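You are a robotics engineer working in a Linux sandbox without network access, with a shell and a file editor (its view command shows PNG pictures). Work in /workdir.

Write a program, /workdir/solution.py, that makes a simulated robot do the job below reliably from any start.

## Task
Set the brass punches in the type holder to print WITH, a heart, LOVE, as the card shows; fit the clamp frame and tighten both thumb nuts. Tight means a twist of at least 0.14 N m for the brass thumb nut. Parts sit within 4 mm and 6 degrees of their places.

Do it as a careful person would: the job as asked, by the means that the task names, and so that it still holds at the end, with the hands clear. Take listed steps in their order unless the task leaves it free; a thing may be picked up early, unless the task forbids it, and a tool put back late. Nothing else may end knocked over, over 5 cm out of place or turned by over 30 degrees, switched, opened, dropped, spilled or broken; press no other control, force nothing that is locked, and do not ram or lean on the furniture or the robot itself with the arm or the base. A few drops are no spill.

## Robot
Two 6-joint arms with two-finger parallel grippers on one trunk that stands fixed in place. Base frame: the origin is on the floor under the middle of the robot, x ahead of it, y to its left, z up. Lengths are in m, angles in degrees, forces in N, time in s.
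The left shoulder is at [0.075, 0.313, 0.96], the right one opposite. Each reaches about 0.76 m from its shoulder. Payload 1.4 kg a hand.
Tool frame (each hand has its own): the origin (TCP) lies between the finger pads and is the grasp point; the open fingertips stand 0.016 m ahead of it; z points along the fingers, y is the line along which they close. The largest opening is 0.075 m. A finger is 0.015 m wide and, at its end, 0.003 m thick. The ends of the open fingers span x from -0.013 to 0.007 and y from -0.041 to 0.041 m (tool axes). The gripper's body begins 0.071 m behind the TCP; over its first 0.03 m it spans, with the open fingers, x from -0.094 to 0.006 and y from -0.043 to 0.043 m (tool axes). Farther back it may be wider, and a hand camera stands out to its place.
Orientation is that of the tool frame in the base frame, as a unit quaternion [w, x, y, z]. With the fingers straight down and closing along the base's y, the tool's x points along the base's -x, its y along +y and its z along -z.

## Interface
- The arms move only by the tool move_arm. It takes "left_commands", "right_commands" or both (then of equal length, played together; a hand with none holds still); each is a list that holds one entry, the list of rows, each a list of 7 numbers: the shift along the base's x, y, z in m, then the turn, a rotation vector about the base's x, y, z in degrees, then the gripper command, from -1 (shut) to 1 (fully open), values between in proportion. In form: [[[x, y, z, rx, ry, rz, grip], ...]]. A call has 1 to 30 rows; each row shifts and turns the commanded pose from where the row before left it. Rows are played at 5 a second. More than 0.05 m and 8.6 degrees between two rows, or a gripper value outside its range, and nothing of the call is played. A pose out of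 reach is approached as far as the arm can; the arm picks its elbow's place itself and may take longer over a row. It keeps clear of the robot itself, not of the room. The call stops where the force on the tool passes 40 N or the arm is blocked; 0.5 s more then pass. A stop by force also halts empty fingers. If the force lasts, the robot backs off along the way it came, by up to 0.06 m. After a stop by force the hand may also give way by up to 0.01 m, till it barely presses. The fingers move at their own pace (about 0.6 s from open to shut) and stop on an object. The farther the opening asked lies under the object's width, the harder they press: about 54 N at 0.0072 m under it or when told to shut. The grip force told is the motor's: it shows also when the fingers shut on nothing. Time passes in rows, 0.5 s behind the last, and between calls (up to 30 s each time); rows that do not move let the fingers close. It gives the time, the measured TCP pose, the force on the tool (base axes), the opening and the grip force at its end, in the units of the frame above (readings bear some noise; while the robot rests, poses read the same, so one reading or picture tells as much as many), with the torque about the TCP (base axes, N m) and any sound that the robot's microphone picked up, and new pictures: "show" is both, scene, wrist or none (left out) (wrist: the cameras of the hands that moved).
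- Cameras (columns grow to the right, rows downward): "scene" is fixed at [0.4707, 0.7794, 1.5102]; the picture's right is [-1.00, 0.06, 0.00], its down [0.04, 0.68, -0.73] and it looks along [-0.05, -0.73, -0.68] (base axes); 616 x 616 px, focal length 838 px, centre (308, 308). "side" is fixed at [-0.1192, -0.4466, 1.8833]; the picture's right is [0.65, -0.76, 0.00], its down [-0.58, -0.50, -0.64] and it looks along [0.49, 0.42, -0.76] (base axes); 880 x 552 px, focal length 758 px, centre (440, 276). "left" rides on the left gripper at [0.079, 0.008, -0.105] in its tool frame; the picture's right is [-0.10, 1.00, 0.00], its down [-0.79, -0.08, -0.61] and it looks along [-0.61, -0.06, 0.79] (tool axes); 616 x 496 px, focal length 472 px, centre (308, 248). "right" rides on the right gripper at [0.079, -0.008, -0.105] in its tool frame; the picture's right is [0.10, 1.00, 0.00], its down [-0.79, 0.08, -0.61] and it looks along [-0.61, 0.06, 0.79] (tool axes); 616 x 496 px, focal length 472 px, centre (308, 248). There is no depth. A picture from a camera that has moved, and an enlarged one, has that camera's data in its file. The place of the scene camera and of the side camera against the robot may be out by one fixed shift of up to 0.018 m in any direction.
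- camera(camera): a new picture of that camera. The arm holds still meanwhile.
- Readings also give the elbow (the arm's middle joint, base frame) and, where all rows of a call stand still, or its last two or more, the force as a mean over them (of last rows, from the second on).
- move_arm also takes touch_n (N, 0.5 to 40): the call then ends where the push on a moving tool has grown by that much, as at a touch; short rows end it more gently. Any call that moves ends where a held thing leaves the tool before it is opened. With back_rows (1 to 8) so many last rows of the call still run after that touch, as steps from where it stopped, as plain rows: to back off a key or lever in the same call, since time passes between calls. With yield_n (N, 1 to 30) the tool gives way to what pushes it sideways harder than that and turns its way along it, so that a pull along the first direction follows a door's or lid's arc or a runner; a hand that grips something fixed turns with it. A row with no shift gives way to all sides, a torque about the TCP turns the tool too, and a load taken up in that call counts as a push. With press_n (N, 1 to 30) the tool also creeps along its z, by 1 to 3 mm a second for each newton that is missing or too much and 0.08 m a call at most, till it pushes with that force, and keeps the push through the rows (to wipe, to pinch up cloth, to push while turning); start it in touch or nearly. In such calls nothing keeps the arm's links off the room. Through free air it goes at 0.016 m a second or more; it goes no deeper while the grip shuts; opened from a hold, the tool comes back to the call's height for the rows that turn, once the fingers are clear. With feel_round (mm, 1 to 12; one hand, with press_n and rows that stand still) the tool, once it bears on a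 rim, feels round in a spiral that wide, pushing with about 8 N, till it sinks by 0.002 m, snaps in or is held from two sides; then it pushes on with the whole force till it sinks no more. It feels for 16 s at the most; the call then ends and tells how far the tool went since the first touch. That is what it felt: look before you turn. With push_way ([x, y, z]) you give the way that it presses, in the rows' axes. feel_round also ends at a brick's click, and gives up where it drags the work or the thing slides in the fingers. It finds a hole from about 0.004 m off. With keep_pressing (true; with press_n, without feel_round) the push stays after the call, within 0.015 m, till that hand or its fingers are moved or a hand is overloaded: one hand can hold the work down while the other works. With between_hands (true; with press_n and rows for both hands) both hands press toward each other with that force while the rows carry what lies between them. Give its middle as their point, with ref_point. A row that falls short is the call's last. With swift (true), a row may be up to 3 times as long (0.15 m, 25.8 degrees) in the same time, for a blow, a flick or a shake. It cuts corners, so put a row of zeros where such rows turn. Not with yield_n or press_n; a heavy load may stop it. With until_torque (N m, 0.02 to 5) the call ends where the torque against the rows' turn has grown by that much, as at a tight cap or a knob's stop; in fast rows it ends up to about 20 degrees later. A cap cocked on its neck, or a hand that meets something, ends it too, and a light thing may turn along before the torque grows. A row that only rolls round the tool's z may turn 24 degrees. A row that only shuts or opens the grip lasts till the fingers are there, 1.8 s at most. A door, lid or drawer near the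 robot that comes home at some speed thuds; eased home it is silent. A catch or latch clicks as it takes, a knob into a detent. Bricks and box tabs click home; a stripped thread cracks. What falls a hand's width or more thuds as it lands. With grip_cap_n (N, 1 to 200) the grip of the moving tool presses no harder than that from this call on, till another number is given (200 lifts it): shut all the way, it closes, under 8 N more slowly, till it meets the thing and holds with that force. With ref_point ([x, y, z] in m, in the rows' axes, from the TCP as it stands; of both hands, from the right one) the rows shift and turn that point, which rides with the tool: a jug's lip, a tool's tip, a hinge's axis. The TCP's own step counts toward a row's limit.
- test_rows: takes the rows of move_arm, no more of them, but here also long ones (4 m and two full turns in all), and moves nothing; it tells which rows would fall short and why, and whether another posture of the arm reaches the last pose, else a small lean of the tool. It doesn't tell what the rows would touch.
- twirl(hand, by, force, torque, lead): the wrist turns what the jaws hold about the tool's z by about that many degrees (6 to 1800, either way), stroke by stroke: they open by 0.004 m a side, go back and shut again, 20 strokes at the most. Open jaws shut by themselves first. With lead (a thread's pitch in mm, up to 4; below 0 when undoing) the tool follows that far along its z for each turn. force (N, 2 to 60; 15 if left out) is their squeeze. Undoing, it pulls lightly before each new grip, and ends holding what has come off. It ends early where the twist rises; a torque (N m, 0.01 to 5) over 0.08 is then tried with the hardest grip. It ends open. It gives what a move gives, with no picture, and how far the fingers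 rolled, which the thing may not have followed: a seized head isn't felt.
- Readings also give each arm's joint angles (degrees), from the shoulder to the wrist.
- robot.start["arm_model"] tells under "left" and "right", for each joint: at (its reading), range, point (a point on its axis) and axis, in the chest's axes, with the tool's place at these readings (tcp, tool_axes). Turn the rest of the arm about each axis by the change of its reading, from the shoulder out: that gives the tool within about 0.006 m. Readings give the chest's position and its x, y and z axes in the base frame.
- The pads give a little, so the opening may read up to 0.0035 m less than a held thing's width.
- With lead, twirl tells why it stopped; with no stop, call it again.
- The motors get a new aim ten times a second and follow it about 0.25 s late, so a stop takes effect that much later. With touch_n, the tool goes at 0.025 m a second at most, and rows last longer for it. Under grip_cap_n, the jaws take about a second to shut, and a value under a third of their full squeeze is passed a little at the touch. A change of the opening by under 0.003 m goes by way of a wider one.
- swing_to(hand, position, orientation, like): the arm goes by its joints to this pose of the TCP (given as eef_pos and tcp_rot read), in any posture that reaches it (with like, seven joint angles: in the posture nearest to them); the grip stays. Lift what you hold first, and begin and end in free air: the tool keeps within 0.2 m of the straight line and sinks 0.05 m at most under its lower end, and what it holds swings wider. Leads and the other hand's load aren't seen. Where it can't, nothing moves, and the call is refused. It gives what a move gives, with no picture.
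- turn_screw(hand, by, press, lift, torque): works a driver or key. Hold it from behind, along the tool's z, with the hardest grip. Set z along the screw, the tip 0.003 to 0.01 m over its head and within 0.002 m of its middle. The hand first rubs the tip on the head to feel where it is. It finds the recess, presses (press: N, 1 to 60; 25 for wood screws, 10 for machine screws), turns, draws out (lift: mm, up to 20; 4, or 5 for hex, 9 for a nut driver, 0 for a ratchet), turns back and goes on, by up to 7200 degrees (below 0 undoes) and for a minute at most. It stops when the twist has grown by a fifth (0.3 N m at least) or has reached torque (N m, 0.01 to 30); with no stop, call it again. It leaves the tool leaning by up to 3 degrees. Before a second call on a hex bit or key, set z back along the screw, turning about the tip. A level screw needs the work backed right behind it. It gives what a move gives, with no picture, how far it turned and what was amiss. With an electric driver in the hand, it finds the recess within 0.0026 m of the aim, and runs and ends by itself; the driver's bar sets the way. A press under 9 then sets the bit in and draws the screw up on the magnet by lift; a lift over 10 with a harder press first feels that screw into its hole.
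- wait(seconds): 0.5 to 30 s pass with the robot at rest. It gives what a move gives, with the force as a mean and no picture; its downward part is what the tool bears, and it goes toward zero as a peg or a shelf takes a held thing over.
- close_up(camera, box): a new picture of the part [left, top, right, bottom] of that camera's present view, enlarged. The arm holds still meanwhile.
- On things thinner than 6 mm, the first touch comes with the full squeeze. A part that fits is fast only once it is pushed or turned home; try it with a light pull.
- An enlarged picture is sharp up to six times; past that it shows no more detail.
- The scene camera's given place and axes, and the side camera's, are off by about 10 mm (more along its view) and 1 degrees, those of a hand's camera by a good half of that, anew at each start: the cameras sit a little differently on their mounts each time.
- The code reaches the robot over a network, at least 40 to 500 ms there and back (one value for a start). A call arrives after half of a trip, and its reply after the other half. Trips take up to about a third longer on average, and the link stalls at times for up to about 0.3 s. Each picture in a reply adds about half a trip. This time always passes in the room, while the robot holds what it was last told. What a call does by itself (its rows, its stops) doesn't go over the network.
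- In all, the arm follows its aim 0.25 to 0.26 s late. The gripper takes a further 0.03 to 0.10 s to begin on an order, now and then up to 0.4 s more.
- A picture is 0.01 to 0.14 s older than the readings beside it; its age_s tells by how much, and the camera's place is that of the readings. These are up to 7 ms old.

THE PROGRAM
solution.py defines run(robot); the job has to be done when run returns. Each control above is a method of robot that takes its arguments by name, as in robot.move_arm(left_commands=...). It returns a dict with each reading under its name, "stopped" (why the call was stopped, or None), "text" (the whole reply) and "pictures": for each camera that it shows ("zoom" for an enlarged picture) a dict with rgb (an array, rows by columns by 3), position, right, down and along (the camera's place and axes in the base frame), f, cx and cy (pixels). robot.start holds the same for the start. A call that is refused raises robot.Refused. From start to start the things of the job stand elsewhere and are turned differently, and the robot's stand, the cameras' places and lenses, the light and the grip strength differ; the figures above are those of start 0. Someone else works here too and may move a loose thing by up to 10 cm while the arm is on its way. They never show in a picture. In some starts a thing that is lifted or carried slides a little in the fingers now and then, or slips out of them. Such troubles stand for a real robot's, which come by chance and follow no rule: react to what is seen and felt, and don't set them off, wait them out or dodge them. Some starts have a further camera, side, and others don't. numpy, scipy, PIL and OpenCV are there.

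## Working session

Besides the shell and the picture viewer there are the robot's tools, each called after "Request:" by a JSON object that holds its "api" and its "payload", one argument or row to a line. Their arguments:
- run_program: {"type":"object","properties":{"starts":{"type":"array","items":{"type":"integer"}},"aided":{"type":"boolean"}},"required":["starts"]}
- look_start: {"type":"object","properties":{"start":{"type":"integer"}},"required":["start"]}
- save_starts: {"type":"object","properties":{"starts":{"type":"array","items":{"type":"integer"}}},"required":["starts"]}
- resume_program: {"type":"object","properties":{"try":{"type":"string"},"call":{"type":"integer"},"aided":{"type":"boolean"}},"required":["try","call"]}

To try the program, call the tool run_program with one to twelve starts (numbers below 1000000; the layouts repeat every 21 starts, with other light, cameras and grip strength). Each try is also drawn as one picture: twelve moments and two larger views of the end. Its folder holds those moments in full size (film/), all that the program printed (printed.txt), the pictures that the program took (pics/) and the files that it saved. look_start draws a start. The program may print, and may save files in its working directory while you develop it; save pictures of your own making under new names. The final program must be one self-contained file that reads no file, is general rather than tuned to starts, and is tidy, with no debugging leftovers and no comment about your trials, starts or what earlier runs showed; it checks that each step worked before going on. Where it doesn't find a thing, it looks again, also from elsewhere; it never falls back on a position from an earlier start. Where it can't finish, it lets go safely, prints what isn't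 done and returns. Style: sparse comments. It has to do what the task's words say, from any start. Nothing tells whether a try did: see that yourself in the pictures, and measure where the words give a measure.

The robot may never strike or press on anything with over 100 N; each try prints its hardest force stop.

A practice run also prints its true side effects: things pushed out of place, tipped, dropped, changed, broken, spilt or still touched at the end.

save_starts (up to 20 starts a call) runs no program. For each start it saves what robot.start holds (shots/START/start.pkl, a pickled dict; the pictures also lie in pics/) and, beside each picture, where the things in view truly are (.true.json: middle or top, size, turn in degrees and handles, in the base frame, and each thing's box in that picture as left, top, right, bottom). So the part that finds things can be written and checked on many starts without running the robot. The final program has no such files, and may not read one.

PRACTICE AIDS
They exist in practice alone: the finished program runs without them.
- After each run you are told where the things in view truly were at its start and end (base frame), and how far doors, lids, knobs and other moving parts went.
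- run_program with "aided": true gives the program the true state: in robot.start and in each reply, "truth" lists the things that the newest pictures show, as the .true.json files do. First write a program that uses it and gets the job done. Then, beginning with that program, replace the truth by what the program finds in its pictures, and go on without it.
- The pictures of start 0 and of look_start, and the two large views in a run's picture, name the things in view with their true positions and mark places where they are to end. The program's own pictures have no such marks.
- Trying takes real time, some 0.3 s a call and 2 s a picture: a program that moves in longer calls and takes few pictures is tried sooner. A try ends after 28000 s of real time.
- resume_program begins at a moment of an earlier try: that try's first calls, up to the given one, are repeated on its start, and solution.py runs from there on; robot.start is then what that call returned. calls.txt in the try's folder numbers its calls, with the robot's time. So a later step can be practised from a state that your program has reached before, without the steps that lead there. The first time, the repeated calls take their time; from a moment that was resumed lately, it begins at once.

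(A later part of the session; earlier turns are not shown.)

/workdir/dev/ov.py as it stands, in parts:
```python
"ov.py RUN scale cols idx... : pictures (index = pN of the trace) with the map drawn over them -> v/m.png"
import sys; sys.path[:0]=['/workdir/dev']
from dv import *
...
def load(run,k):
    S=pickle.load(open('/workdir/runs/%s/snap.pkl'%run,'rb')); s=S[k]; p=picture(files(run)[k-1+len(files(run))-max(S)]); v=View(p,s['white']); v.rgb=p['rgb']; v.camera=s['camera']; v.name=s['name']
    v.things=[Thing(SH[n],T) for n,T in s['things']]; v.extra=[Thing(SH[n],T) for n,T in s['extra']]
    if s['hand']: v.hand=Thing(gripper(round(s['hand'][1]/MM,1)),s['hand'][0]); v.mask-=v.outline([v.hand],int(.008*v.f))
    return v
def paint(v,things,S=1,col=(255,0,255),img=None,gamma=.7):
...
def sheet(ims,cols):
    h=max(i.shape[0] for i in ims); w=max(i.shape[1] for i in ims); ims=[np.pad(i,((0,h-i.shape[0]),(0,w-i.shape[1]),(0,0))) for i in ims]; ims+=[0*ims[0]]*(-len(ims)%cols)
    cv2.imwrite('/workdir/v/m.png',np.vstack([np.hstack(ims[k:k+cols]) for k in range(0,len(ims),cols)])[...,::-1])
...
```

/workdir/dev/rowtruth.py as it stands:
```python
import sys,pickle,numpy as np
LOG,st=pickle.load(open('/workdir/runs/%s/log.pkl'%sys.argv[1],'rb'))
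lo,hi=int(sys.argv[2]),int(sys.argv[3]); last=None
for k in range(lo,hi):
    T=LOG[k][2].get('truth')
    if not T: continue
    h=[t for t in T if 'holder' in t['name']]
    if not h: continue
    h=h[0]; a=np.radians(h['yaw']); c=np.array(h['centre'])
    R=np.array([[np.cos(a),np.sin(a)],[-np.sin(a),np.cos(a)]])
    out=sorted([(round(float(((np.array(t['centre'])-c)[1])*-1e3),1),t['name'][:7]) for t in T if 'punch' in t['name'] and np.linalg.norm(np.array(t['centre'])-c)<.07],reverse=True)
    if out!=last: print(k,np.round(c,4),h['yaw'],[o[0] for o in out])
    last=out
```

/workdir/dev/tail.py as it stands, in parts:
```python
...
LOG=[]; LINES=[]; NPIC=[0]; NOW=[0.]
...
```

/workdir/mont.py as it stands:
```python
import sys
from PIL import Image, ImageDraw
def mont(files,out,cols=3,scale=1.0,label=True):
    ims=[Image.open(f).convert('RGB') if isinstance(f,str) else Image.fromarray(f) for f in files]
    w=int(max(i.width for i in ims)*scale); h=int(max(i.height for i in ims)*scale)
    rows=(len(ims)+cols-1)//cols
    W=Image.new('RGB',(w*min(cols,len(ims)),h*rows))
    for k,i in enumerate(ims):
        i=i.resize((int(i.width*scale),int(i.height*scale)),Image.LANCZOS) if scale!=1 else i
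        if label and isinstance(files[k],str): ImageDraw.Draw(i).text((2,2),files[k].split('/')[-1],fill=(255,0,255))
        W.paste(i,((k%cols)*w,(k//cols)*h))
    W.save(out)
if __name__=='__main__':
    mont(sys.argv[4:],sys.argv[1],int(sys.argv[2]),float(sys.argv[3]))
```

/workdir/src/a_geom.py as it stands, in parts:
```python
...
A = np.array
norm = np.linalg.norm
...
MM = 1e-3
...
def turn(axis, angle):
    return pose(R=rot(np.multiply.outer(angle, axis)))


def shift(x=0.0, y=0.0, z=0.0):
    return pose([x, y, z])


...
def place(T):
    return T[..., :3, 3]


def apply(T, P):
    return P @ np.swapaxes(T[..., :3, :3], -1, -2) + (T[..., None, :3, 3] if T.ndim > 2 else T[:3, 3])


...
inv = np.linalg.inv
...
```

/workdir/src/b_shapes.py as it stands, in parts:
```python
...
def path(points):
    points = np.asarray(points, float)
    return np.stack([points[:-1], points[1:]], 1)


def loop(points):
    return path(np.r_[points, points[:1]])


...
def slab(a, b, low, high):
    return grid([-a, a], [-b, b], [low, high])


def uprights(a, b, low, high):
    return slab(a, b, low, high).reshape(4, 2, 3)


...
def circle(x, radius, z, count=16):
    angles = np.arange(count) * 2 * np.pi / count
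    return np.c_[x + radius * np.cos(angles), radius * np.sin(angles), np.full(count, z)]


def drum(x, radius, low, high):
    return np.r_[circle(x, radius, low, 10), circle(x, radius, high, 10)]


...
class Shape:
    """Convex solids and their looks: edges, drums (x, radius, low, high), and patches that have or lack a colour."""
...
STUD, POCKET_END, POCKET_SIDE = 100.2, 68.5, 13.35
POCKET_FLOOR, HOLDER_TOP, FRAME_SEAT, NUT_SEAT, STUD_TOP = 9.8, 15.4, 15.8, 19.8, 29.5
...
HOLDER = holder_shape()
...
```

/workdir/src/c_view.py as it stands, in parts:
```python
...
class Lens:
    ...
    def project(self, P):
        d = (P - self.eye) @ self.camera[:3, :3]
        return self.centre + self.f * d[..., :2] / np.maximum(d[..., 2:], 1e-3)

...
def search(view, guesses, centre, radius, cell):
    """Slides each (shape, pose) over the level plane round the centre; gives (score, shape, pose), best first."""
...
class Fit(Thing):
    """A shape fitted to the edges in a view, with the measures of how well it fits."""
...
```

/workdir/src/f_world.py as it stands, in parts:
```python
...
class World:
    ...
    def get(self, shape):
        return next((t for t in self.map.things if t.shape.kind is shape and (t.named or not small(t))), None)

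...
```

View /workdir/v/m.png

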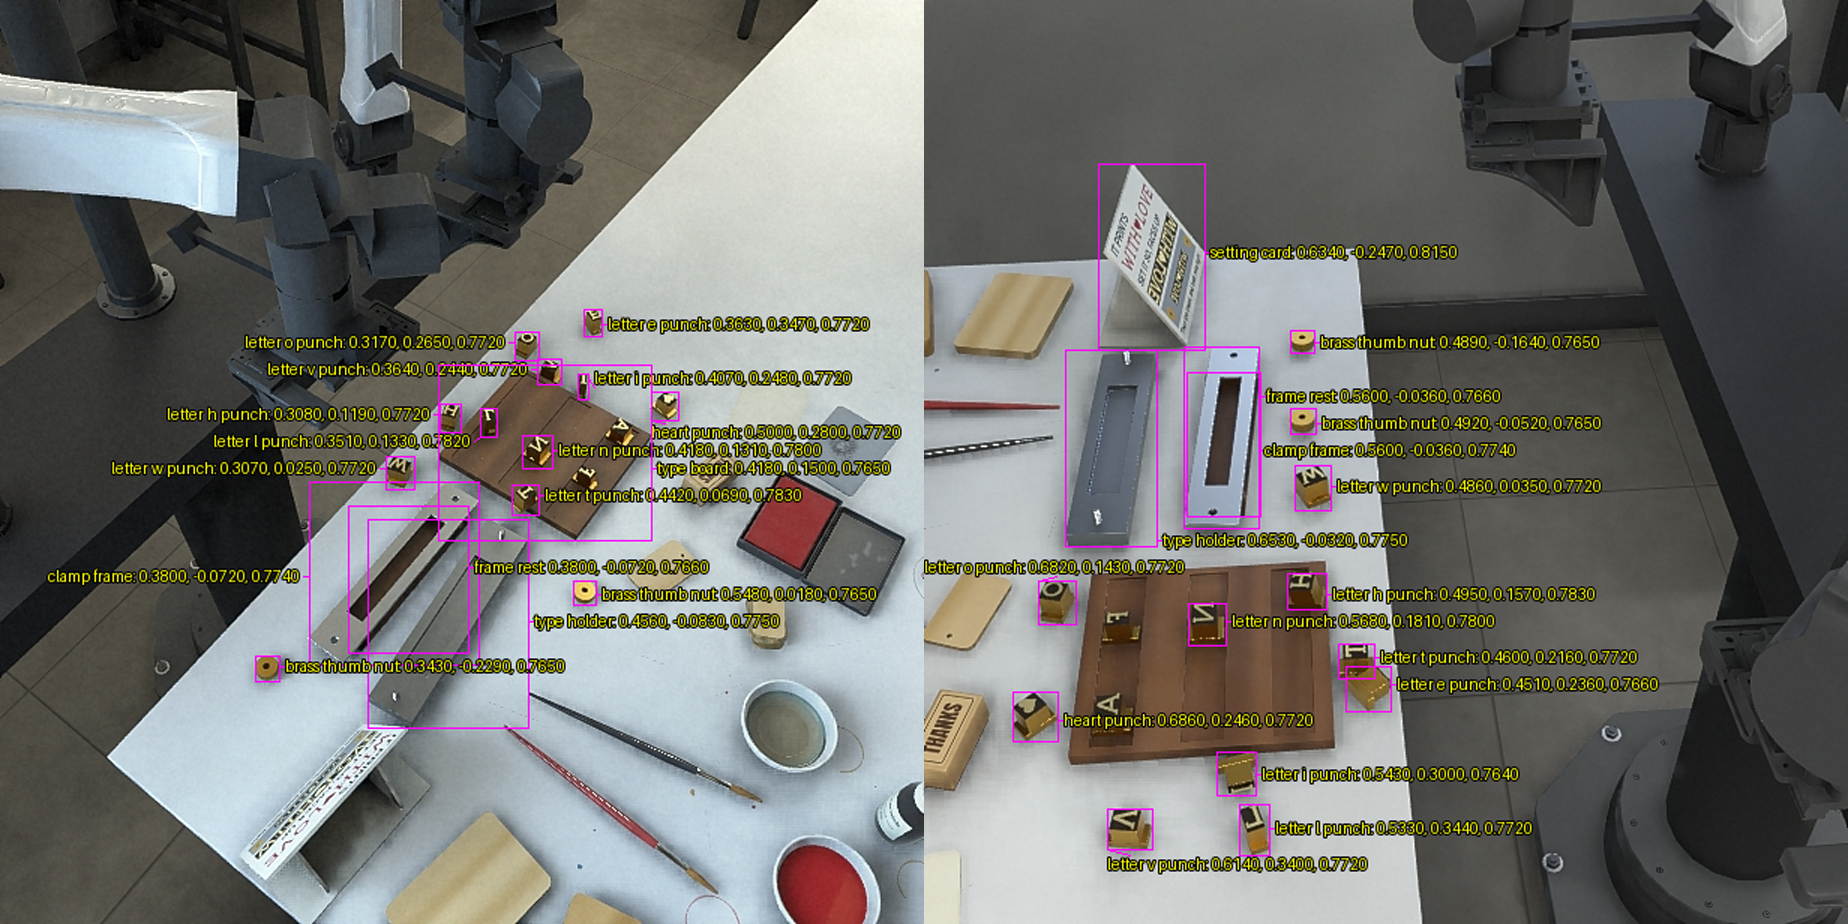

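View /workdir/runs/032_start24/film.png

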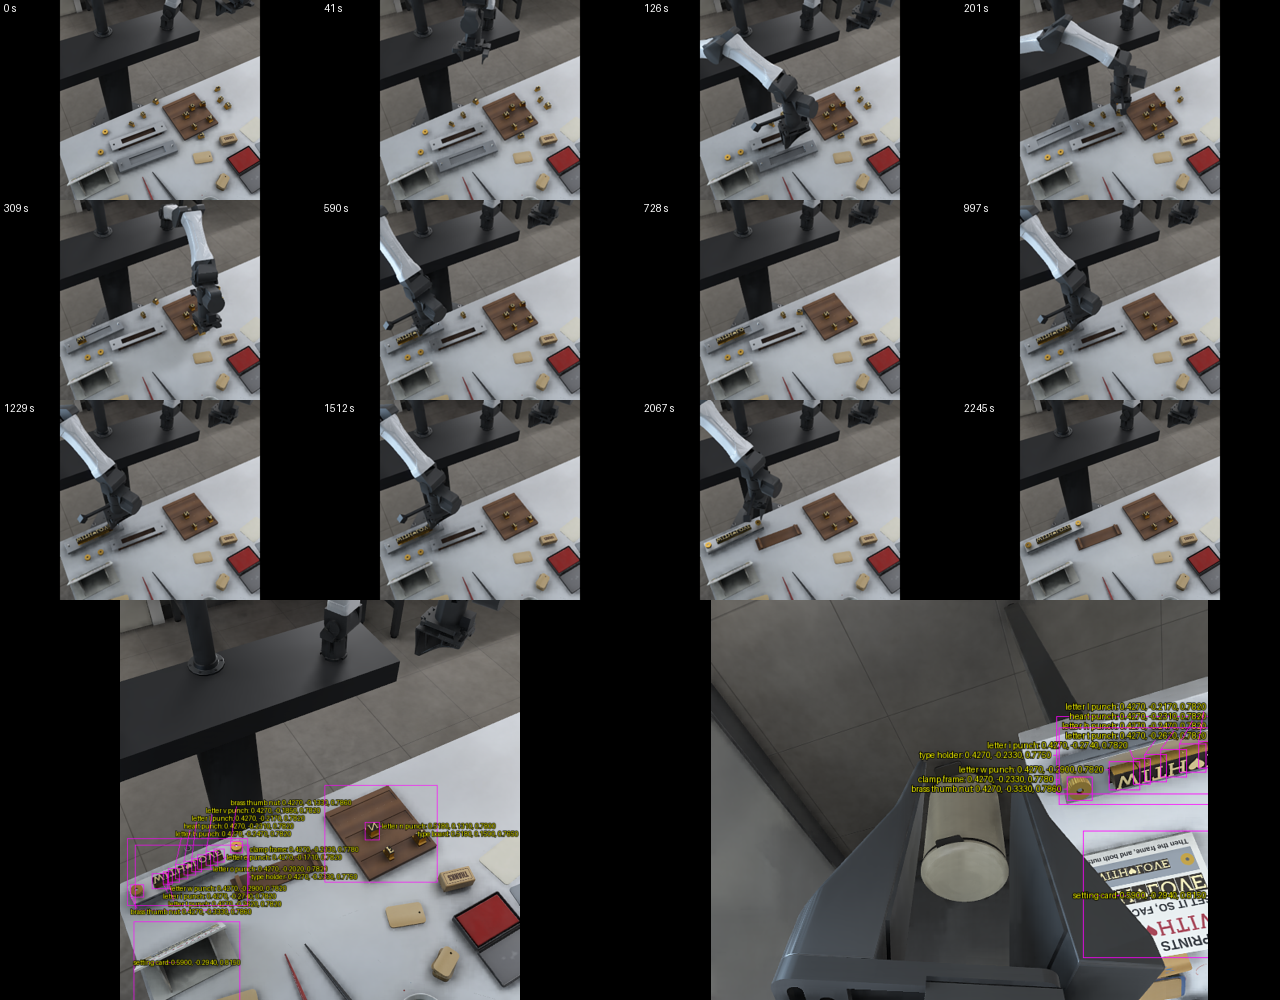

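```bash
cd /workdir && awk '$1>=420 && $1<=443' runs/032_start31/trace.txt | grep -v "saw . board\|saw . card" | cut -c1-170 | tail -22; echo; grep -n "  set \|PUT BACK" runs/032_start24/trace.txt | cut -c1-120
```

```text
422 p92    676   took op 17.10
422 p92    676 SET V
424 p93    679   saw r holder [361.1 -84.5 760. ] yaw -90.7 tilt 0.0 d [-0.3 -3.9  0. ] sup 0.64 tint 0.39 let 0.00 sh 0.37
424 p93    679   hold True d [-0.8  0.  -1.2] [-0.   0.5  0. ] sup 0.88 let 0.84 sh 0.74
425 p93    683     go True n 1 err [ 0.1  1.  -0.1] 0.2 F [ 0. -0.  1.] in holder [-57.4   0.2  37.7] [ 0.2 -0.   0.1]
426 p93    684     go True n 1 err [0.7 0.9 0.2] 0.2 F [0. 0. 1.] in holder [-56.1   0.7  19. ] [ 0.1 -0.  -0.1]
427 p94    684   saw r holder [362.1 -81.8 760. ] yaw -90.5 tilt 0.0 d [1.  2.7 0. ] sup 0.63 tint 0.41 let 0.00 sh 0.30
427 p94    684   hold True d [ 1.   0.1 -0.4] [ 0.   1.6 -0. ] sup 0.80 let 0.92 sh 0.66
430 p94    688     go True n 3 err [ 0.3 -0.3  0.4] 0.3 F [ 4.  5. -1.] in holder [-50.6   0.4  17.8] [0.2 0.1 0.2]
431 p94    690     push [-0.  -0.  -8.5] 1 F [-3. -2.  6.] in holder [-51.    1.   15.7] [0.4 0.3 0.2]
432 p94    691     push [-0.  -0.  -6.4] 1 F [-5. -2. 16.] in holder [-50.2   1.3  14.4] [ 0.4 -0.1  0.2]
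434 p94    694     go True n 2 err [0.2 0.1 0.4] 0.2 F [-2. -2. -1.] in holder [-51.    0.2  17.8] [0.  0.1 0.1]
435 p94    696     push [-0.  -0.  -8.5] 1 F [0. 0. 2.] in holder [-50.3  -0.4  11.5] [-0.  -0.   0.1]
436 p94    697     push [-0.  -0.  -2.2] 1 F [1. 2. 5.] in holder [-50.2  -0.4  10.4] [-0.  -0.   0.1]
437 p94    698     push [-0.  -4.6  1. ] 1 F [3. 6. 4.] in holder [-49.9  -1.1  10.3] [0.1 0.3 0.1]
438 p94    700     push [-0.  -1.5  0. ] 1 F [3. 6. 4.] in holder [-49.8  -1.3  10.3] [0.1 0.5 0.1]
439 p94    701     push [-0.  -1.5  0. ] 1 F [3. 5. 4.] in holder [-49.3  -1.3  10.6] [0.1 0.7 0.1]
441 p94    704     go True n 1 err [-1.  -0.2 -1.4] 0.1 F [-0. -0. -3.] 
442 p95    704   saw r holder [360.9 -80.9 760. ] yaw -90.7 tilt 0.0 d [-1.1  0.8 -0. ] sup 0.70 tint 0.32 let 0.00 sh 0.38
442 p95    704   set V [-51.    0.    9.8] yaw 0.0 tilt 0.0
442 p95    704 CK 442
442 p95    704 TAKE E [465.3 275.5 760.1] yaw -48.3 tilt 0.1 left lean 24 slant 0 w18.0 sp30 k24 c0.45 -> [514. -61. 760.] yaw -45.0 tilt 0.0

114:126 p44    225   set W [56.   0.   9.8] yaw 0.0 tilt 0.0
144:175 p48    293   set I [40.   0.   9.8] yaw 0.0 tilt 0.0
180:219 p55    371   set T [30.4  0.   9.8] yaw 0.0 tilt 0.0
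218:264 p62    445   set H [15.6  0.   9.8] yaw 0.0 tilt 0.0
249:294 p68    489   set heart FAILED [-4.7  0.1  9.8] yaw 1.1 tilt 0.1
275:317 p72    522   set heart [-2.   0.   9.8] yaw 0.0 tilt 0.0
314:360 p79    598   set L [-16.3   0.    9.8] yaw 0.0 tilt 0.0
363:417 p89    693   set O [-30.5   0.    9.8] yaw 180.0 tilt 0.0
404:456 p96    766   set V [-49.5   0.    9.8] yaw 0.0 tilt 0.0
463:552 p101   903 PUT BACK
469:559 p103   914   set E FAILED [-210.3    2.5   -0.1] yaw 9.1 tilt 0.0
531:651 p108  1043 PUT BACK
537:658 p110  1054   set E FAILED [-213.9    3.3   -0.1] yaw 9.5 tilt 0.1
599:733 p115  1164 PUT BACK
605:740 p117  1175   set E FAILED [-213.6    5.5   -0.1] yaw 9.6 tilt 0.1
667:846 p122  1318 PUT BACK
673:854 p124  1331   set E FAILED [-214.7    7.6   -0.1] yaw 9.9 tilt 0.0
731:957 p129  1475 PUT BACK
737:965 p131  1487   set E FAILED [-216.2    8.6   -0. ] yaw 10.6 tilt 0.1
805:1060 p137  1621   set E [-61.7   0.    9.8] yaw 0.0 tilt 0.0
```

```bash
cd /workdir && awk '$1>=478 && $1<=553' runs/032_start24/trace.txt | grep -v "saw . board\|saw . card\|go True" | cut -c1-150 | head -32; python dev/rowtruth.py 032_start24 450 560 | awk 'NR%3==1' | head -14;  python dev/rowtruth.py 032_start24 1030 1061 | tail -5
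```

```text
479 p99    803     push [-0.  -0.  -9.1] 1 F [-1.  2. 13.] in holder [-62.8   0.2  15.5] [ 0.1 -0.6 -0.2]
486 p99    812     push [-0. -0. -8.] 1 F [-1.  2. 12.] in holder [-62.4  -1.1  15.5] [-0.  -0.5  0.1]
493 p99    821     push [-0.  -0.  -8.8] 1 F [-4.  0. 12.] in holder [-64.1   0.4  15.5] [-0.1 -0.3 -0.1]
495 p99    824     push [-0.  -0.  -7.7] 1 F [-3.  1. 13.] in holder [-64.3   1.3  15.3] [ 0.1 -0.2  0.1]
498 p99    829     push [-0.  -0.  -7.4] 1 F [ 4.  3. 11.] in holder [-64.3  -0.2  16. ] [ 0.5 -0.1  0. ]
501 p99    833     push [-0. -0. -8.] 1 F [-3. -1. 10.] in holder [-64.6   0.5  15.7] [-0.3  0.1 -0.1]
508 p99    842     push [-0.  -0.  -7.6] 1 F [-2.  1. 11.] in holder [-63.9  -1.   15.6] [ 0.1 -0.1  0.1]
510 p100   844   saw r frame [503.5 -86.8 772. ] yaw -94.9 tilt 0.0 d [-0.  0.  0.] sup 0.60 tint 0.72 let 0.00 sh 0.78
510 p100   844   saw r holder [ 421.8 -235.8  760. ] yaw -89.9 tilt 0.0 d [-0.   0.1  0. ] sup 0.76 tint 0.53 let 0.00 sh 0.32
510 p100   844   hold True d [-0.9  0.1  1.2] [ 0.  -0.1 -0. ] sup 0.82 let 0.86 sh 0.72
513 p101   849   saw r frame [503.5 -86.8 772. ] yaw -94.9 tilt 0.0 d [ 0. -0. -0.] sup 0.72 tint 0.73 let 0.00 sh 0.69
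513 p101   849   saw r holder [ 421.8 -235.8  760. ] yaw -89.9 tilt 0.0 d [-0.  -0.1  0. ] sup 0.73 tint 0.45 let 0.00 sh 0.32
513 p101   849   hold True d [ 0.  -0.   0.4] [ 0.   0.7 -0. ] sup 0.76 let 0.90 sh 0.66
516 p101   854     push [-0.  -0.  -7.8] 1 F [-1.  0.  7.] in holder [-63.4   1.   14.6] [ 0.1  0.2 -0.2]
523 p101   863     push [-0.  -0.  -7.1] 1 F [-3. -1.  7.] in holder [-65.6   0.8  14.6] [0.1 0.2 0. ]
527 p101   869     push [-0.  -0.  -8.9] 1 F [ 1.  2. 10.] in holder [-61.9  -0.4  14.4] [ 0.1 -0.5  0. ]
532 p101   876     push [-0.  -0.  -8.6] 1 F [-3. -0.  8.] in holder [-64.8   0.8  14.2] [ 0.2  0.1 -0.3]
535 p101   880     push [-0.  -0.  -8.4] 1 F [-2. -2.  6.] in holder [-64.8   1.2  14.5] [-0.1  0.1 -0. ]
542 p101   889     push [-0.  -0.  -7.3] 1 F [-3. -1.  8.] in holder [-63.7  -1.2  14. ] [-0.2 -0.3 -0.2]
545 p101   893     push [-0.  -0.  -7.3] 1 F [-3. -1.  5.] in holder [-65.1   1.9  14.8] [ 0.3 -0.   0.2]
546 p101   894     push [-0.  -0.  -5.5] 1 F [-1.  1. 13.] in holder [-64.7   1.7  13.8] [ 0.3 -0.1  0.2]
551 p101   901     push [-0.  -0.  -7.4] 1 F [1. 1. 7.] in holder [-64.4  -0.6  14.8] [-0.1  0.   0.1]
552 p101   903 PUT BACK
450 [ 0.427 -0.233  0.775] 90.0 [57.0, 42.0, 30.0, 15.0, -2.0, -16.0, -31.0, -51.0]
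470 [ 0.427 -0.233  0.775] 90.0 [57.0, 42.0, 30.0, 15.0, -2.0, -16.0, -31.0, -50.0, -66.0]
479 [ 0.427 -0.233  0.775] 90.0 [57.0, 42.0, 30.0, 15.0, -2.0, -16.0, -31.0, -50.0, -65.0]
483 [ 0.427 -0.233  0.775] 90.0 [57.0, 42.0, 30.0, 15.0, -2.0, -16.0, -31.0, -50.0, -68.0]
488 [ 0.427 -0.233  0.775] 90.0 [57.0, 42.0, 30.0, 15.0, -2.0, -16.0, -31.0, -50.0, -67.0]
502 [ 0.427 -0.233  0.775] 90.0 [57.0, 42.0, 30.0, 15.0, -2.0, -16.0, -31.0, -50.0, -66.0]
508 [ 0.427 -0.233  0.775] 90.0 [57.0, 42.0, 30.0, 15.0, -2.0, -16.0, -31.0, -50.0]
514 [ 0.427 -0.233  0.775] 90.0 [57.0, 42.0, 30.0, 15.0, -2.0, -16.0, -31.0, -50.0, -65.0]
520 [ 0.427 -0.233  0.775] 90.0 [57.0, 42.0, 30.0, 15.0, -2.0, -16.0, -31.0, -50.0, -66.0]
527 [ 0.427 -0.233  0.775] 90.0 [57.0, 42.0, 30.0, 15.0, -2.0, -16.0, -31.0, -50.0, -64.0]
532 [ 0.427 -0.233  0.775] 90.0 [57.0, 42.0, 30.0, 15.0, -2.0, -16.0, -31.0, -50.0, -64.0]
538 [ 0.427 -0.233  0.775] 90.0 [57.0, 42.0, 30.0, 15.0, -2.0, -16.0, -31.0, -50.0, -65.0]
547 [ 0.427 -0.233  0.775] 90.0 [57.0, 42.0, 30.0, 15.0, -2.0, -16.0, -31.0, -50.0, -65.0]
1051 [ 0.427 -0.233  0.775] 90.0 [57.0, 42.0, 30.0, 15.0, -2.0, -16.0, -31.0, -49.0, -65.0]
1052 [ 0.427 -0.233  0.775] 90.0 [57.0, 42.0, 30.0, 15.0, -2.0, -16.0, -31.0, -49.0, -66.0]
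1053 [ 0.427 -0.233  0.775] 90.0 [57.0, 42.0, 30.0, 15.0, -2.0, -16.0, -31.0, -49.0, -65.0]
1054 [ 0.427 -0.233  0.775] 90.0 [57.0, 42.0, 30.0, 15.0, -2.0, -16.0, -31.0, -49.0, -64.0]
1055 [ 0.427 -0.233  0.775] 90.0 [57.0, 42.0, 30.0, 15.0, -2.0, -16.0, -31.0, -48.0, -62.0]
```

```bash
cd /workdir && python dev/ov.py 032_start24 1 2 98 99 100 101
```

```text
(no output)
```

View /workdir/v/m.png

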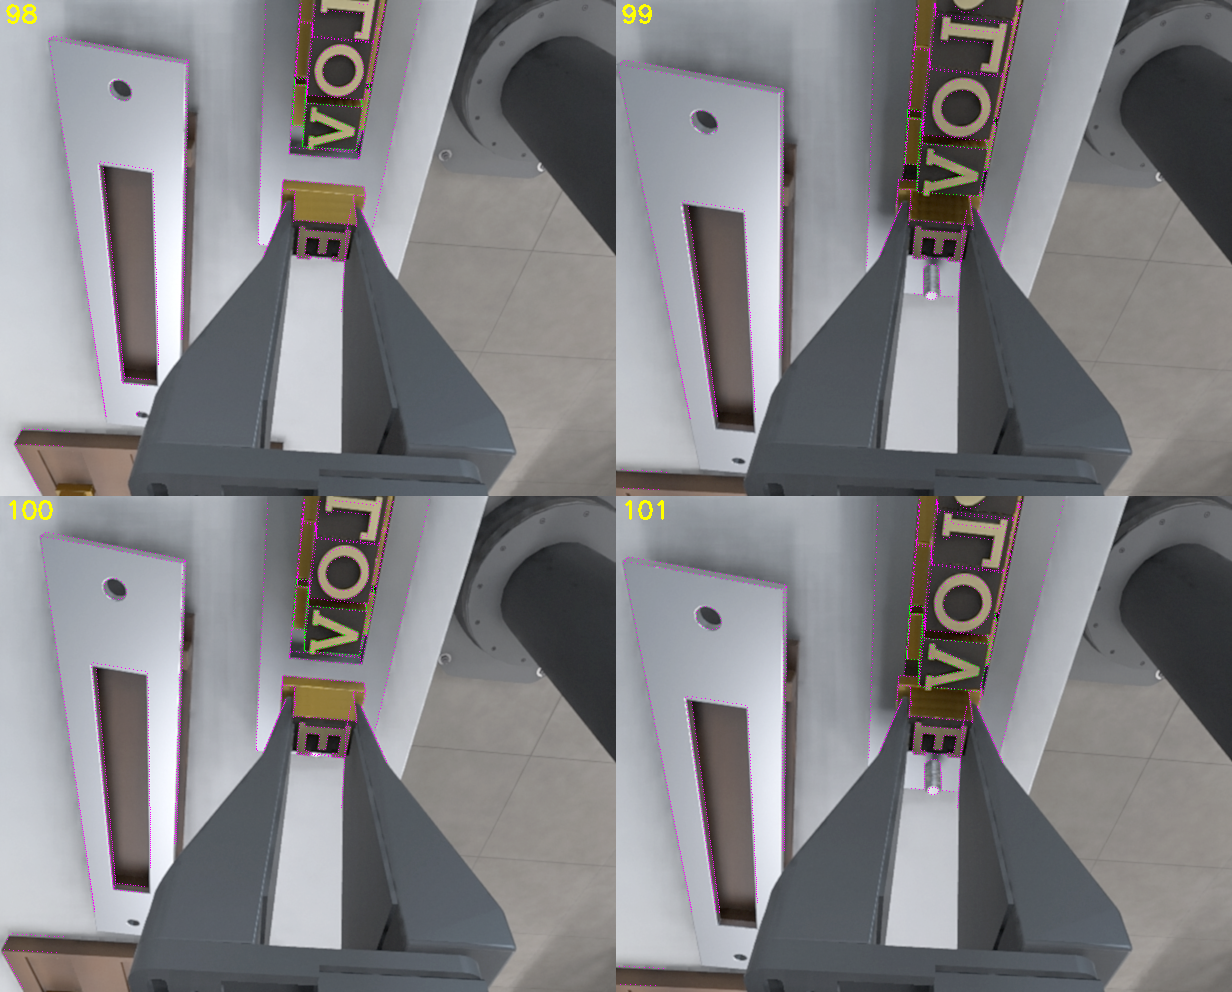

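```bash
cd /workdir && cat dev/dv.py && cat > dev/post.py <<'E'
import sys; sys.path[:0]=['/workdir/dev']
from ov import *
import re
def post(variant):
    solids=[slab(113,24,0,HOLDER_TOP)-STUD*X,slab(113,22,0,NUT_SEAT)-STUD*X,drum(0,3,0,STUD_TOP)]
    ends=[path([(-25,-b,z),(12.8,-b,z),(12.8,b,z),(-25,b,z)]) for b,z in ((24,0),(24,HOLDER_TOP),(22,NUT_SEAT))]+[uprights(12.8,24,0,HOLDER_TOP)[2:]]
    top=[loop(circle(0,1.9,STUD_TOP,10))]; hole=[loop(circle(0,3.7,NUT_SEAT))]
    lines={'all':ends+top+hole,'stud':top,'hole':top+hole}[variant]
    return Shape(solids,lines,.5 if variant!='all' else 1,[(0,3,NUT_SEAT,STUD_TOP-1.4)],'steel',[(slab(5,5,0,30),0)],rough=.15,trust=.1)
V={k:post(k) for k in('all','stud','hole')}
ims=[]
for f in sorted(glob.glob('/workdir/runs/03[12]_start*/trace.txt')):
    run=f.split('/')[-2]; L=open(f).read().split('\n'); n=0
    for i,l in enumerate(L):
        m=re.match(r"\s*(\d+) p(\d+).*follow \{\} None.*F \[.*?(-?\d+)\.\] .*in holder \[\s*([-\d.]+)\s+([-\d.]+)\s+([-\d.]+)",l)
        if m and 'follow {}' in L[i-1]:
            p=int(m[2]); x,y=float(m[4]),float(m[5]); sg=np.sign(x); out=''
            for q in (p-1,p):
                v=load(run,q); h=[t for t in v.things if t.shape is HOLDER][0]; v.things=[t for t in v.things if t is not h]
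                T0=h.T@shift(sg*STUD*MM)@turn(Z,0 if sg>0 else 180)
                for k,S in V.items():
                    starts=[T0@shift(a*MM,b*MM) for a,b in ((0,0),(2,0),(-2,0),(0,1.5),(0,-1.5))]
                    fit=max((Fit(v,S,T,.0012,freedom=A([.004,.004,.0002,.002,.002,.01])) for T in starts),key=lambda f:f.length)
                    d=place(inv(h.T)@fit.T)*1e3
                    out+=' | %5.1f %4.1f %.2f'%(d[0]-sg*STUD,d[1],fit.support)
                    if q==p-1 and k=='all':
                        c=v.project(apply(T0,.024*Z)).astype(int); im=paint(v,[fit],3); im=np.pad(im,((200,200),(200,200),(0,0)))[c[1]*3+80:c[1]*3+320,c[0]*3+80:c[0]*3+320].copy(); cv2.putText(im,run[9:],(5,22),0,.8,(255,255,0),2); ims.append(im)
            print(run[4:],p,'%+d felt %5.1f %4.1f'%(sg,x-sg*STUD,y),out,flush=True)
sheet(ims,7)
E
python dev/post.py
```

```text
import sys,json,glob,pickle,time,os
sys.path[:0]=['/workdir']
from mont import mont
def build(*extra):
    return ''.join(open(f).read() for f in sorted(glob.glob('/workdir/src/*.py'))+list(extra))
exec(compile(build(),'sol','exec'))
np.set_printoptions(linewidth=200,suppress=True,precision=4)
def picture(f):
    d=json.load(open(f.replace('.png','.json'))); d['rgb']=cv2.imread(f)[...,::-1].copy(); return d
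def dataset(run):
    "list of dict(file,cam,tag,reading,truth) for runs made with dev/x5.py"
    log=pickle.load(open(run+'/log.pkl','rb')); S={k:(c,t) for k,c,t in log[-1][1]}
    fs=[f for f in sorted(glob.glob(run+'/pics/*.png')) if '/000_' not in f]; out=[]; T={}; last=None
    for c in log[:-1]:
        for t in c[2].get('truth',[]): T[(t['name'],round(t['centre'][1],2) if 'nut' in t['name'] else 0)]=t
    for k,c in enumerate(log[:-1]):
        if 'left_eef_pos' in c[2]: last=c[2]
        if k in S: out.append(dict(file=fs[len(out)],cam=S[k][0],tag=S[k][1],reading=last,zoom=c[0]=='close_up'))
    return out,list(T.values())
def rd(r,h):
    w,x,y,z=r[h+'_tcp_rot']; return pose(r[h+'_eef_pos'],Rotation.from_quat([x,y,z,w]).as_matrix())
NAME={v:k for k,v in PUNCHES.items()}; NAME.update({STRAY_FRAME:'stray',NUT:'nut',HOLDER:'holder',FRAME:'frame',BOARD:'board',CARD:'card',REST:'rest'})
def draw(v,things,S=1,text=True):
    img=cv2.resize(v.rgb,None,fx=S,fy=S,interpolation=cv2.INTER_CUBIC)
    for t in things:
        if not hasattr(t.shape,'dots'): continue
        P=apply(t.T,t.shape.edges(apply(inv(t.T),v.eye))[0])
        for u in (v.project(P)+.5)*S-.5:
            if abs(u).max()<1e4: cv2.circle(img,(int(round(u[0])),int(round(u[1]))),1 if S*v.scale(t.middle)>3500 else 0,(255,0,255),-1)
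        if text and hasattr(t,'support'):
            u=np.clip(v.project(t.middle)*S+[-60,-50],[0,20],[400*S,490*S]); cv2.putText(img,'%s %.2f %.2f %.2f'%(NAME.get(t.shape,''),t.support,t.tint,t.letter),(int(u[0]),int(u[1])),0,.8,(0,255,0),2)
    return img
start23 120 +1 felt  -1.9 -2.5  |   0.0 -0.0 0.48 |  -0.1 -0.2 0.86 |  -0.1 -0.3 0.64 |  -0.1 -0.1 0.57 |  -0.6 -0.2 0.90 |   0.3  0.4 0.74
start23 123 -1 felt  -0.4  0.5  |  -0.8  0.1 0.76 |  -1.0 -0.2 0.79 |  -0.6  0.3 0.82 |  -0.9  0.0 0.80 |  -0.0  0.0 0.00 |  -0.1  0.2 0.66
start25 116 +1 felt   0.2 -2.9  |   0.0  0.0 0.64 |  -0.1 -0.3 0.91 |  -0.2 -0.3 0.71 |   1.0 -0.0 0.65 |   0.1 -0.9 0.62 |   0.2 -0.1 0.55
start25 119 -1 felt  -0.4 -2.9  |  -0.4  0.1 0.65 |  -0.5  0.5 0.82 |  -0.2  1.1 0.69 |  -0.7  0.0 0.55 |  -0.0  0.0 0.00 |  -0.4 -0.2 0.92
start27 176 +1 felt   0.3 -0.8  |   0.2  0.3 0.76 |  -0.3 -0.4 0.82 |  -0.3 -0.4 0.64 |   0.2  0.0 0.67 |  -0.0 -0.0 0.00 |  -0.1  0.3 0.58
start27 190 -1 felt  -1.9 -0.9  |  -0.6 -0.1 0.65 |   0.1  0.5 0.75 |  -0.1  0.9 0.75 |  -0.8 -0.1 0.80 |   0.0  0.0 0.00 |  -0.4  0.4 0.88
start30 195 +1 felt  -0.1  0.0  |   0.9  0.1 0.89 |   0.7 -1.0 0.62 |   2.1 -0.1 0.55 |   1.0  0.0 0.90 |   0.3 -1.3 0.68 |   0.3 -0.2 0.60
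start30 198 -1 felt  -2.0  0.4  |  -1.0  0.3 0.77 |  -0.3  0.2 0.87 |  -0.3  0.2 0.75 |  -0.7  0.1 0.81 |   0.0  0.0 0.00 |  -0.8 -0.6 0.81
start33 113 +1 felt   0.8 -5.0  |   0.6 -0.1 0.79 |  -0.1 -0.7 0.86 |  -0.1 -0.7 0.61 |   0.4 -0.2 0.76 |   0.0 -0.0 0.00 |  -0.1 -0.2 0.66
start33 116 -1 felt   0.9 -0.1  |  -0.4  0.3 0.84 |  -0.4  0.1 0.81 |  -0.3  0.5 0.76 |  -0.7  0.1 0.88 |   0.4  0.2 0.91 |  -0.1  0.5 0.84
start37 148 +1 felt   0.0  1.3  |  -0.1 -0.0 0.53 |   0.1 -0.2 0.67 |   0.1  0.4 0.62 |  -0.0 -0.1 0.50 |   0.0  0.0 0.00 |   1.5 -0.3 0.81
start37 151 -1 felt  -2.3 -0.1  |  -0.3 -0.0 0.83 |  -0.2  0.6 0.65 |  -0.2 -0.3 0.82 |  -0.3 -0.0 0.83 |   1.3 -0.2 0.67 |  -0.1 -0.3 0.81
start21 118 +1 felt   0.5 -0.3  |  -0.1  0.2 0.70 |  -0.0 -0.2 0.75 |  -0.2 -0.2 0.71 |  -0.1  0.1 0.75 |  -0.1 -1.2 0.69 |  -0.3 -0.6 0.67
start21 121 -1 felt  -0.3  0.7  |  -1.8  0.2 0.66 |  -0.4  1.2 0.68 |  -2.0 -0.3 0.64 |  -2.1  0.2 0.74 |   1.9  0.3 0.41 |  -2.2 -0.1 0.76
start24 145 +1 felt   0.6 -0.6  |   0.1  0.0 0.66 |  -0.2 -0.3 0.74 |   0.3  0.3 0.68 |   0.3 -0.1 0.63 |  -0.1 -0.4 0.78 |   1.5  0.9 0.63
start24 148 -1 felt  -1.6 -0.6  |  -1.5 -0.0 0.57 |  -0.8  0.4 0.78 |  -2.0  0.3 0.68 |  -1.6 -0.0 0.59 |   2.0  0.1 0.38 |  -0.4 -0.1 0.51
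start26 157 +1 felt  -2.0  1.1  |   0.1 -0.0 0.63 |  -0.1 -0.3 0.89 |  -0.1 -0.3 0.73 |   0.5 -0.0 0.66 |  -0.0 -0.0 0.00 |   0.0  0.7 0.69
start26 160 -1 felt  -0.1 -1.5  |  -0.4  0.2 0.49 |  -0.0  0.2 0.80 |  -0.1  0.4 0.77 |  -0.5  0.1 0.46 |   0.3 -1.3 0.75 |  -0.3 -0.8 0.88
start28 121 +1 felt   1.1 -1.0  |   0.1 -0.0 0.89 |  -0.1 -0.3 0.95 |  -0.1 -0.3 0.73 |   0.1 -0.0 0.93 |  -0.0  0.0 0.00 |  -0.4 -0.3 0.77
start28 124 -1 felt   0.7 -1.2  |  -1.9 -0.1 0.83 |  -0.8 -0.0 0.63 |  -1.8 -0.6 0.67 |  -2.1  0.1 0.71 |  -0.0  0.0 0.00 |  -1.8  0.1 0.65
start29 116 +1 felt   1.7  0.7  |   1.6 -0.0 0.64 |   1.6  0.0 0.70 |   1.5  0.5 0.67 |   1.7  0.1 0.65 |   0.0  0.0 0.00 |   1.5  0.5 0.64
start31 204 +1 felt   3.7  0.5  |  -0.1 -0.2 0.32 |   2.7  0.4 0.60 |   2.7 -0.0 0.65 |   1.7  0.2 0.42 |   0.0  0.0 0.00 |   2.6 -0.2 0.64
start31 207 -1 felt   0.8 -1.5  |  -1.5 -0.1 0.72 |  -0.1  0.1 0.70 |  -0.5  0.0 0.70 |  -1.6 -0.0 0.78 |   0.0  0.0 0.00 |  -1.0 -0.8 0.75
start32 116 +1 felt  -1.0  0.7  |   0.0 -0.0 0.62 |  -0.1 -0.4 0.82 |  -0.6 -0.4 0.69 |   0.1 -0.0 0.63 |   0.2 -0.2 0.80 |  -0.6 -0.4 0.65
start32 119 -1 felt  -1.6 -0.6  |  -1.7 -0.1 0.85 |  -1.1 -0.1 0.75 |  -0.7 -0.3 0.79 |  -1.9 -0.0 0.87 |  -1.2 -1.3 0.93 |  -1.2 -0.9 0.75
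start34 126 +1 felt   1.8 -3.1  |   0.1 -0.0 0.52 |  -0.0 -0.7 0.81 |  -0.1 -0.7 0.66 |   0.3 -0.1 0.53 |   0.0  0.0 0.00 |   0.3 -0.0 0.63
start34 129 -1 felt   0.5 -0.7  |  -0.7  0.9 0.66 |  -0.7 -0.0 0.81 |  -0.2  0.4 0.66 |  -0.7  0.2 0.73 |   1.7 -0.5 0.47 |  -0.1 -0.1 0.62
start38 117 +1 felt  -2.1 -1.2  |   0.2  0.1 0.73 |   0.0 -0.1 0.85 |  -0.0 -0.0 0.75 |   0.4  0.0 0.87 |   0.2 -1.6 0.71 |   0.3 -0.8 0.72
start38 120 -1 felt  -1.6  0.9  |  -0.6  0.5 0.81 |  -0.3  0.5 0.78 |  -0.3  1.1 0.78 |  -0.9 -0.2 0.75 |   0.0 -0.0 0.00 |   0.2  0.4 0.69
```

```bash
cd /workdir && grep -H "CHAOS" runs/032_start102[23]/trace.txt | cut -c10-150; grep -H "SLIPPED" runs/0[23]*_start[0-9]/trace.txt runs/0[23]*_start[0-9][0-9]/trace.txt | cut -c1-120; cat > dev/drop.py <<'E'
import sys,pickle,re,numpy as np
run=sys.argv[1]; LOG,st=pickle.load(open('/workdir/runs/%s/log.pkl'%run,'rb')); L=open('/workdir/runs/%s/trace.txt'%run).read().split('\n')
for i,l in enumerate(L):
    m=re.match(r'\s*(\d+) .*SLIPPED/RECOVER (\w+) (\w+)',l)
    if m:
        c=int(m[1]); print('--',l[:100]); print('  ',[x for x in L[:i] if ' TAKE ' in x][-1][:170])
        for k in range(c-4,c+3):
            n,a,r=LOG[k]; h=m[2]; w=m[3].lower(); w={'heart':'heart','nut':'nut','frame':'clamp','holder':'holder'}.get(w,'letter %s '%w)
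            print('   ',k+1,n[:5],len(a[h+'_commands'][0]) if h+'_commands' in a else '',r.get(h+'_eef_pos'),r.get(h+'_opening'),[(t['centre'],t['tilt']) for t in r.get('truth') or [] if w in t['name']],[x for x in r['text'].split('\n') if 'thud' in x or 'sound' in x or 'left the' in x][:1])
E
python dev/drop.py 032_start28; python dev/drop.py 032_start38
```

```text
start1022/trace.txt: 64 p31    120 CHAOS drop L [338.   48.7 808.2] yaw -135.1 tilt 0.4
start1022/trace.txt:200 p55    354 CHAOS drop T [369.7  67.2 841.2] yaw -87.7 tilt 8.0
start1023/trace.txt: 63 p36    132 CHAOS drop nut [ 491.2 -292.8  769.7] yaw 60.0 tilt 0.2
start1023/trace.txt:151 p54    296 CHAOS drop I [ 420.9 -344.8  798.4] yaw -83.9 tilt 0.1
start1023/trace.txt:231 p71    433 CHAOS drop H [415.4 -93.7 813.3] yaw 49.2 tilt 1.6
start1023/trace.txt:445 p112   798 CHAOS drop E [ 406.6 -157.6  815.1] yaw -102.3 tilt 0.4
runs/032_start28/trace.txt: 88 p39    167 SLIPPED/RECOVER right W op 0.00
runs/032_start38/trace.txt: 86 p39    144 SLIPPED/RECOVER right W op 0.00
runs/032_start38/trace.txt:256 p75    400 SLIPPED/RECOVER right L op 0.00
--  88 p39    167 SLIPPED/RECOVER right W op 0.00
    78 p38    148 TAKE W [430.   79.6 771. ] yaw -175.9 tilt 0.3 right lean 18 slant 0 w21.5 sp34 k270018 c0.15 -> [ 481. -281.  760.] yaw 120.0 tilt 0.0
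    85 move_ 2 [0.4369, 0.0771, 0.7991] 0.034 [([0.434, 0.075, 0.783], 0)] []
    86 move_ 1 [0.4368, 0.0773, 0.799] 0.0207 [([0.436, 0.075, 0.783], 0)] []
    87 move_ 6 [0.4359, 0.0761, 0.8238] 0.0207 [([0.435, 0.073, 0.807], 1)] []
    88 move_ 14 [0.4719, -0.1884, 0.8421] 0.0 [([0.42, -0.106, 0.771], 104)] ['stopped in row 11 (right hand): the held thing left the tool; the commanded pose is now the measured one']
    89 move_ 5 [0.4705, -0.187, 0.8794] 0.0 [([0.42, -0.106, 0.771], 104)] []
    90 move_ 1 [0.4713, -0.1872, 0.8804] 0.0751 [([0.42, -0.106, 0.771], 104)] []
    91 camer  None None [([0.42, -0.106, 0.771], 104)] []
--  86 p39    144 SLIPPED/RECOVER right W op 0.00
    79 p38    133 TAKE W [ 535.9 -400.8  759.9] yaw 88.5 tilt 0.3 right lean 0 slant 0 w18.0 sp30 k-1 c0.00 
    83 move_ 4 [0.5254, -0.3955, 0.7824] 0.0299 [([0.522, -0.396, 0.772], 0)] []
    84 move_ 1 [0.5254, -0.3958, 0.7819] 0.0172 [([0.523, -0.396, 0.772], 0)] []
    85 move_ 6 [0.5248, -0.3956, 0.8057] 0.0172 [([0.522, -0.396, 0.795], 1)] []
    86 move_ 30 [0.5159, -0.3858, 0.8302] 0.0 [([0.539, -0.381, 0.772], 0)] ['stopped in row 8 (right hand): the held thing left the tool; the commanded pose is now the measured one']
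    87 move_ 5 [0.5161, -0.3857, 0.868] 0.0 [([0.539, -0.381, 0.772], 0)] []
    88 move_ 1 [0.5159, -0.3856, 0.8702] 0.0748 [([0.539, -0.381, 0.772], 0)] []
    89 camer  None None [([0.539, -0.381, 0.772], 0)] []
-- 256 p75    400 SLIPPED/RECOVER right L op 0.00
   249 p74    387 TAKE L [464.8  64.6 760. ] yaw 179.1 tilt 0.1 right lean 24 slant 0 w12.0 sp24 k270024 c0.25 -> [ 536. -402.  760.] yaw 75.0 tilt 0.0
    253 move_ 4 [0.4525, 0.0601, 0.7808] 0.024 [([0.455, 0.068, 0.772], 0)] []
    254 move_ 1 [0.4527, 0.0605, 0.7806] 0.011 [([0.454, 0.068, 0.772], 1)] []
    255 move_ 6 [0.4525, 0.0604, 0.8023] 0.011 [([0.453, 0.068, 0.792], 1)] []
    256 move_ 17 [0.4864, -0.1626, 0.8324] 0.0 [([0.487, -0.065, 0.766], 90)] ['stopped in row 10 (right hand): the held thing left the tool; the commanded pose is now the measured one']
    257 move_ 5 [0.4864, -0.162, 0.8691] 0.0 [([0.487, -0.065, 0.766], 90)] []
    258 move_ 1 [0.4864, -0.1618, 0.8701] 0.075 [([0.487, -0.065, 0.766], 90)] []
    259 camer  None None [([0.487, -0.065, 0.766], 90)] []
```

```bash
cd /workdir && python dev/drop.py 032_start1022 | cut -c1-190 | head -44
```

```text
--  66 p31    123 SLIPPED/RECOVER right L op 0.00
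    54 p30     96 TAKE L [375.9 -87.4 760. ] yaw -35.9 tilt 0.1 right lean 0 slant 0 w12.0 sp24 k90000 c0.32 -> [338.  49. 760.] yaw -135.0 tilt 0.0
    63 move_ 6 [0.3795, -0.0825, 0.804] 0.0113 [([0.379, -0.089, 0.797], 0)] []
    64 move_ 18 [0.3372, 0.0503, 0.8289] 0.0113 [([0.339, 0.049, 0.819], 0)] []
    65 move_ 1 [0.3374, 0.0508, 0.8286] 0.0232 [([0.204, -0.049, 0.044], 154)] ['heard: thud']
    66 move_ 1 [0.337, 0.0507, 0.8284] 0.0 [([0.217, -0.004, 0.057], 104)] []
    67 move_ 5 [0.3365, 0.0487, 0.8679] 0.0 [([0.217, -0.004, 0.057], 104)] []
    68 move_ 1 [0.3371, 0.049, 0.8687] 0.0748 [([0.217, -0.004, 0.057], 104)] []
    69 camer  None None [([0.217, -0.004, 0.057], 104)] []
-- 202 p55    356 SLIPPED/RECOVER left T op 0.00
   188 p54    330 TAKE T [585.5 112.4 760.1] yaw -171.3 tilt 0.1 left lean 30 slant 0 w14.0 sp26 k90030 c0.55 -> [338.  60. 760.] yaw -75.0 tilt 0.0
    199 move_ 6 [0.5836, 0.1155, 0.8093] 0.0133 [([0.582, 0.114, 0.795], 0)] []
    200 move_ 17 [0.3672, 0.0649, 0.865] 0.0133 [([0.37, 0.067, 0.852], 8)] []
    201 move_ 1 [0.3671, 0.0651, 0.8646] 0.0252 [([0.211, 0.089, 0.242], 37)] []
    202 move_ 1 [0.3671, 0.0651, 0.8646] 0.0 [([0.418, 0.204, 0.007], 90)] ['heard: thud']
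    203 move_ 5 [0.3704, 0.0644, 0.9063] 0.0 [([0.418, 0.204, 0.007], 90)] []
    204 move_ 1 [0.3704, 0.0642, 0.9072] 0.0751 [([0.418, 0.204, 0.007], 90)] []
    205 camer  None None [([0.418, 0.204, 0.007], 90)] []
```

```bash
cd /workdir && cat > dev/slides.py <<'E'
import sys,re,glob,numpy as np
for f in sorted(sum((glob.glob('/workdir/runs/%s_start*/trace.txt'%r) for r in sys.argv[1:]),[])):
    out=[]; n=0; cur=None
    for l in open(f):
        m=re.search(r' TAKE (\w+)',l)
        if m: cur=m[1]
        if '  took' in l: n+=1; out+=['(h%d)'%n]*(cur=='holder')
        m=re.search(r'hold True d \[([^\]]*)\] \[([^\]]*)\]',l)
        if m:
            d=np.array(m[1].split(),float); r=np.array(m[2].split(),float)
            if np.linalg.norm(d)>4.5 and n<60: out.append('%d:%s %.0fmm/%.0f'%(n,cur,np.linalg.norm(d),np.linalg.norm(r)))
        if 'SLIPPED' in l: out.append('%d:%s SLIP'%(n,cur))
    print(f.split('/')[-2],n,' | '.join(out)[:200])
E
python dev/slides.py 031 032; cat dev/ck.py
```

```text
031_start23 22 (h1)
031_start25 22 (h2) | 7:T 10mm/8
031_start27 22 (h1)
031_start30 24 (h2)
031_start33 21 (h2)
031_start37 23 (h1)
032_start1022 8 1:L SLIP | (h3) | 8:T SLIP
032_start1023 20 (h2) | 6:I SLIP | 10:H SLIP | 20:E SLIP
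032_start1026 1 (h1) | 1:holder SLIP
032_start21 24 (h2) | 15:L 10mm/4
032_start24 27 (h2)
032_start26 23 (h1) | 4:I 8mm/8 | 9:H 5mm/21
032_start28 22 (h1) | 2:W SLIP
032_start29 258 (h2)
032_start31 33 (h2)
032_start32 22 (h1)
032_start34 21 (h1)
032_start38 23 (h1) | 3:W SLIP | 12:L SLIP
"g,job=load(run,call=None)"
import sys; sys.path[:0]=['/workdir/dev']
import dv,pickle,numpy as np,cv2
g={}; exec(compile(dv.build('/workdir/dev/tail.py','/workdir/dev/jobtail.py'),'sol','exec'),g); globals().update(g)
def load(run,call=None):
    C=pickle.load(open('/workdir/runs/%s/ck.pkl'%run,'rb')); job=thaw(C[call or max(C)],None); WORLD.append(job.world); return job
def chart(job,extra=(),S=4):
    w=job.world; im=np.dstack([np.where(w.to_edge>0,200,60)]*3).astype(np.uint8); im[w.to_clutter<=0]=(0,0,200); im=cv2.resize(im,None,fx=S,fy=S,interpolation=cv2.INTER_NEAREST)
    px=lambda P: np.int32(((P[...,:2]-CORNER)/CELL+.5)*S)
    im=np.ascontiguousarray(im.transpose(1,0,2)[::-1,::-1]); H,W=im.shape[:2]
    for t,col in [(t,(0,110,0)) for t in w.things]+[(t,(255,0,0)) for t in extra]:
        p=px(apply(t.T,t.shape.corners)); p=np.c_[W-1-p[:,1],H-1-p[:,0]].astype(np.int32); cv2.polylines(im,[cv2.convexHull(p)],True,col,1); cv2.putText(im,nm(t)[:3],tuple(map(int,p.mean(0)+[-6,4])),0,.35,(0,0,0))
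    return im
```

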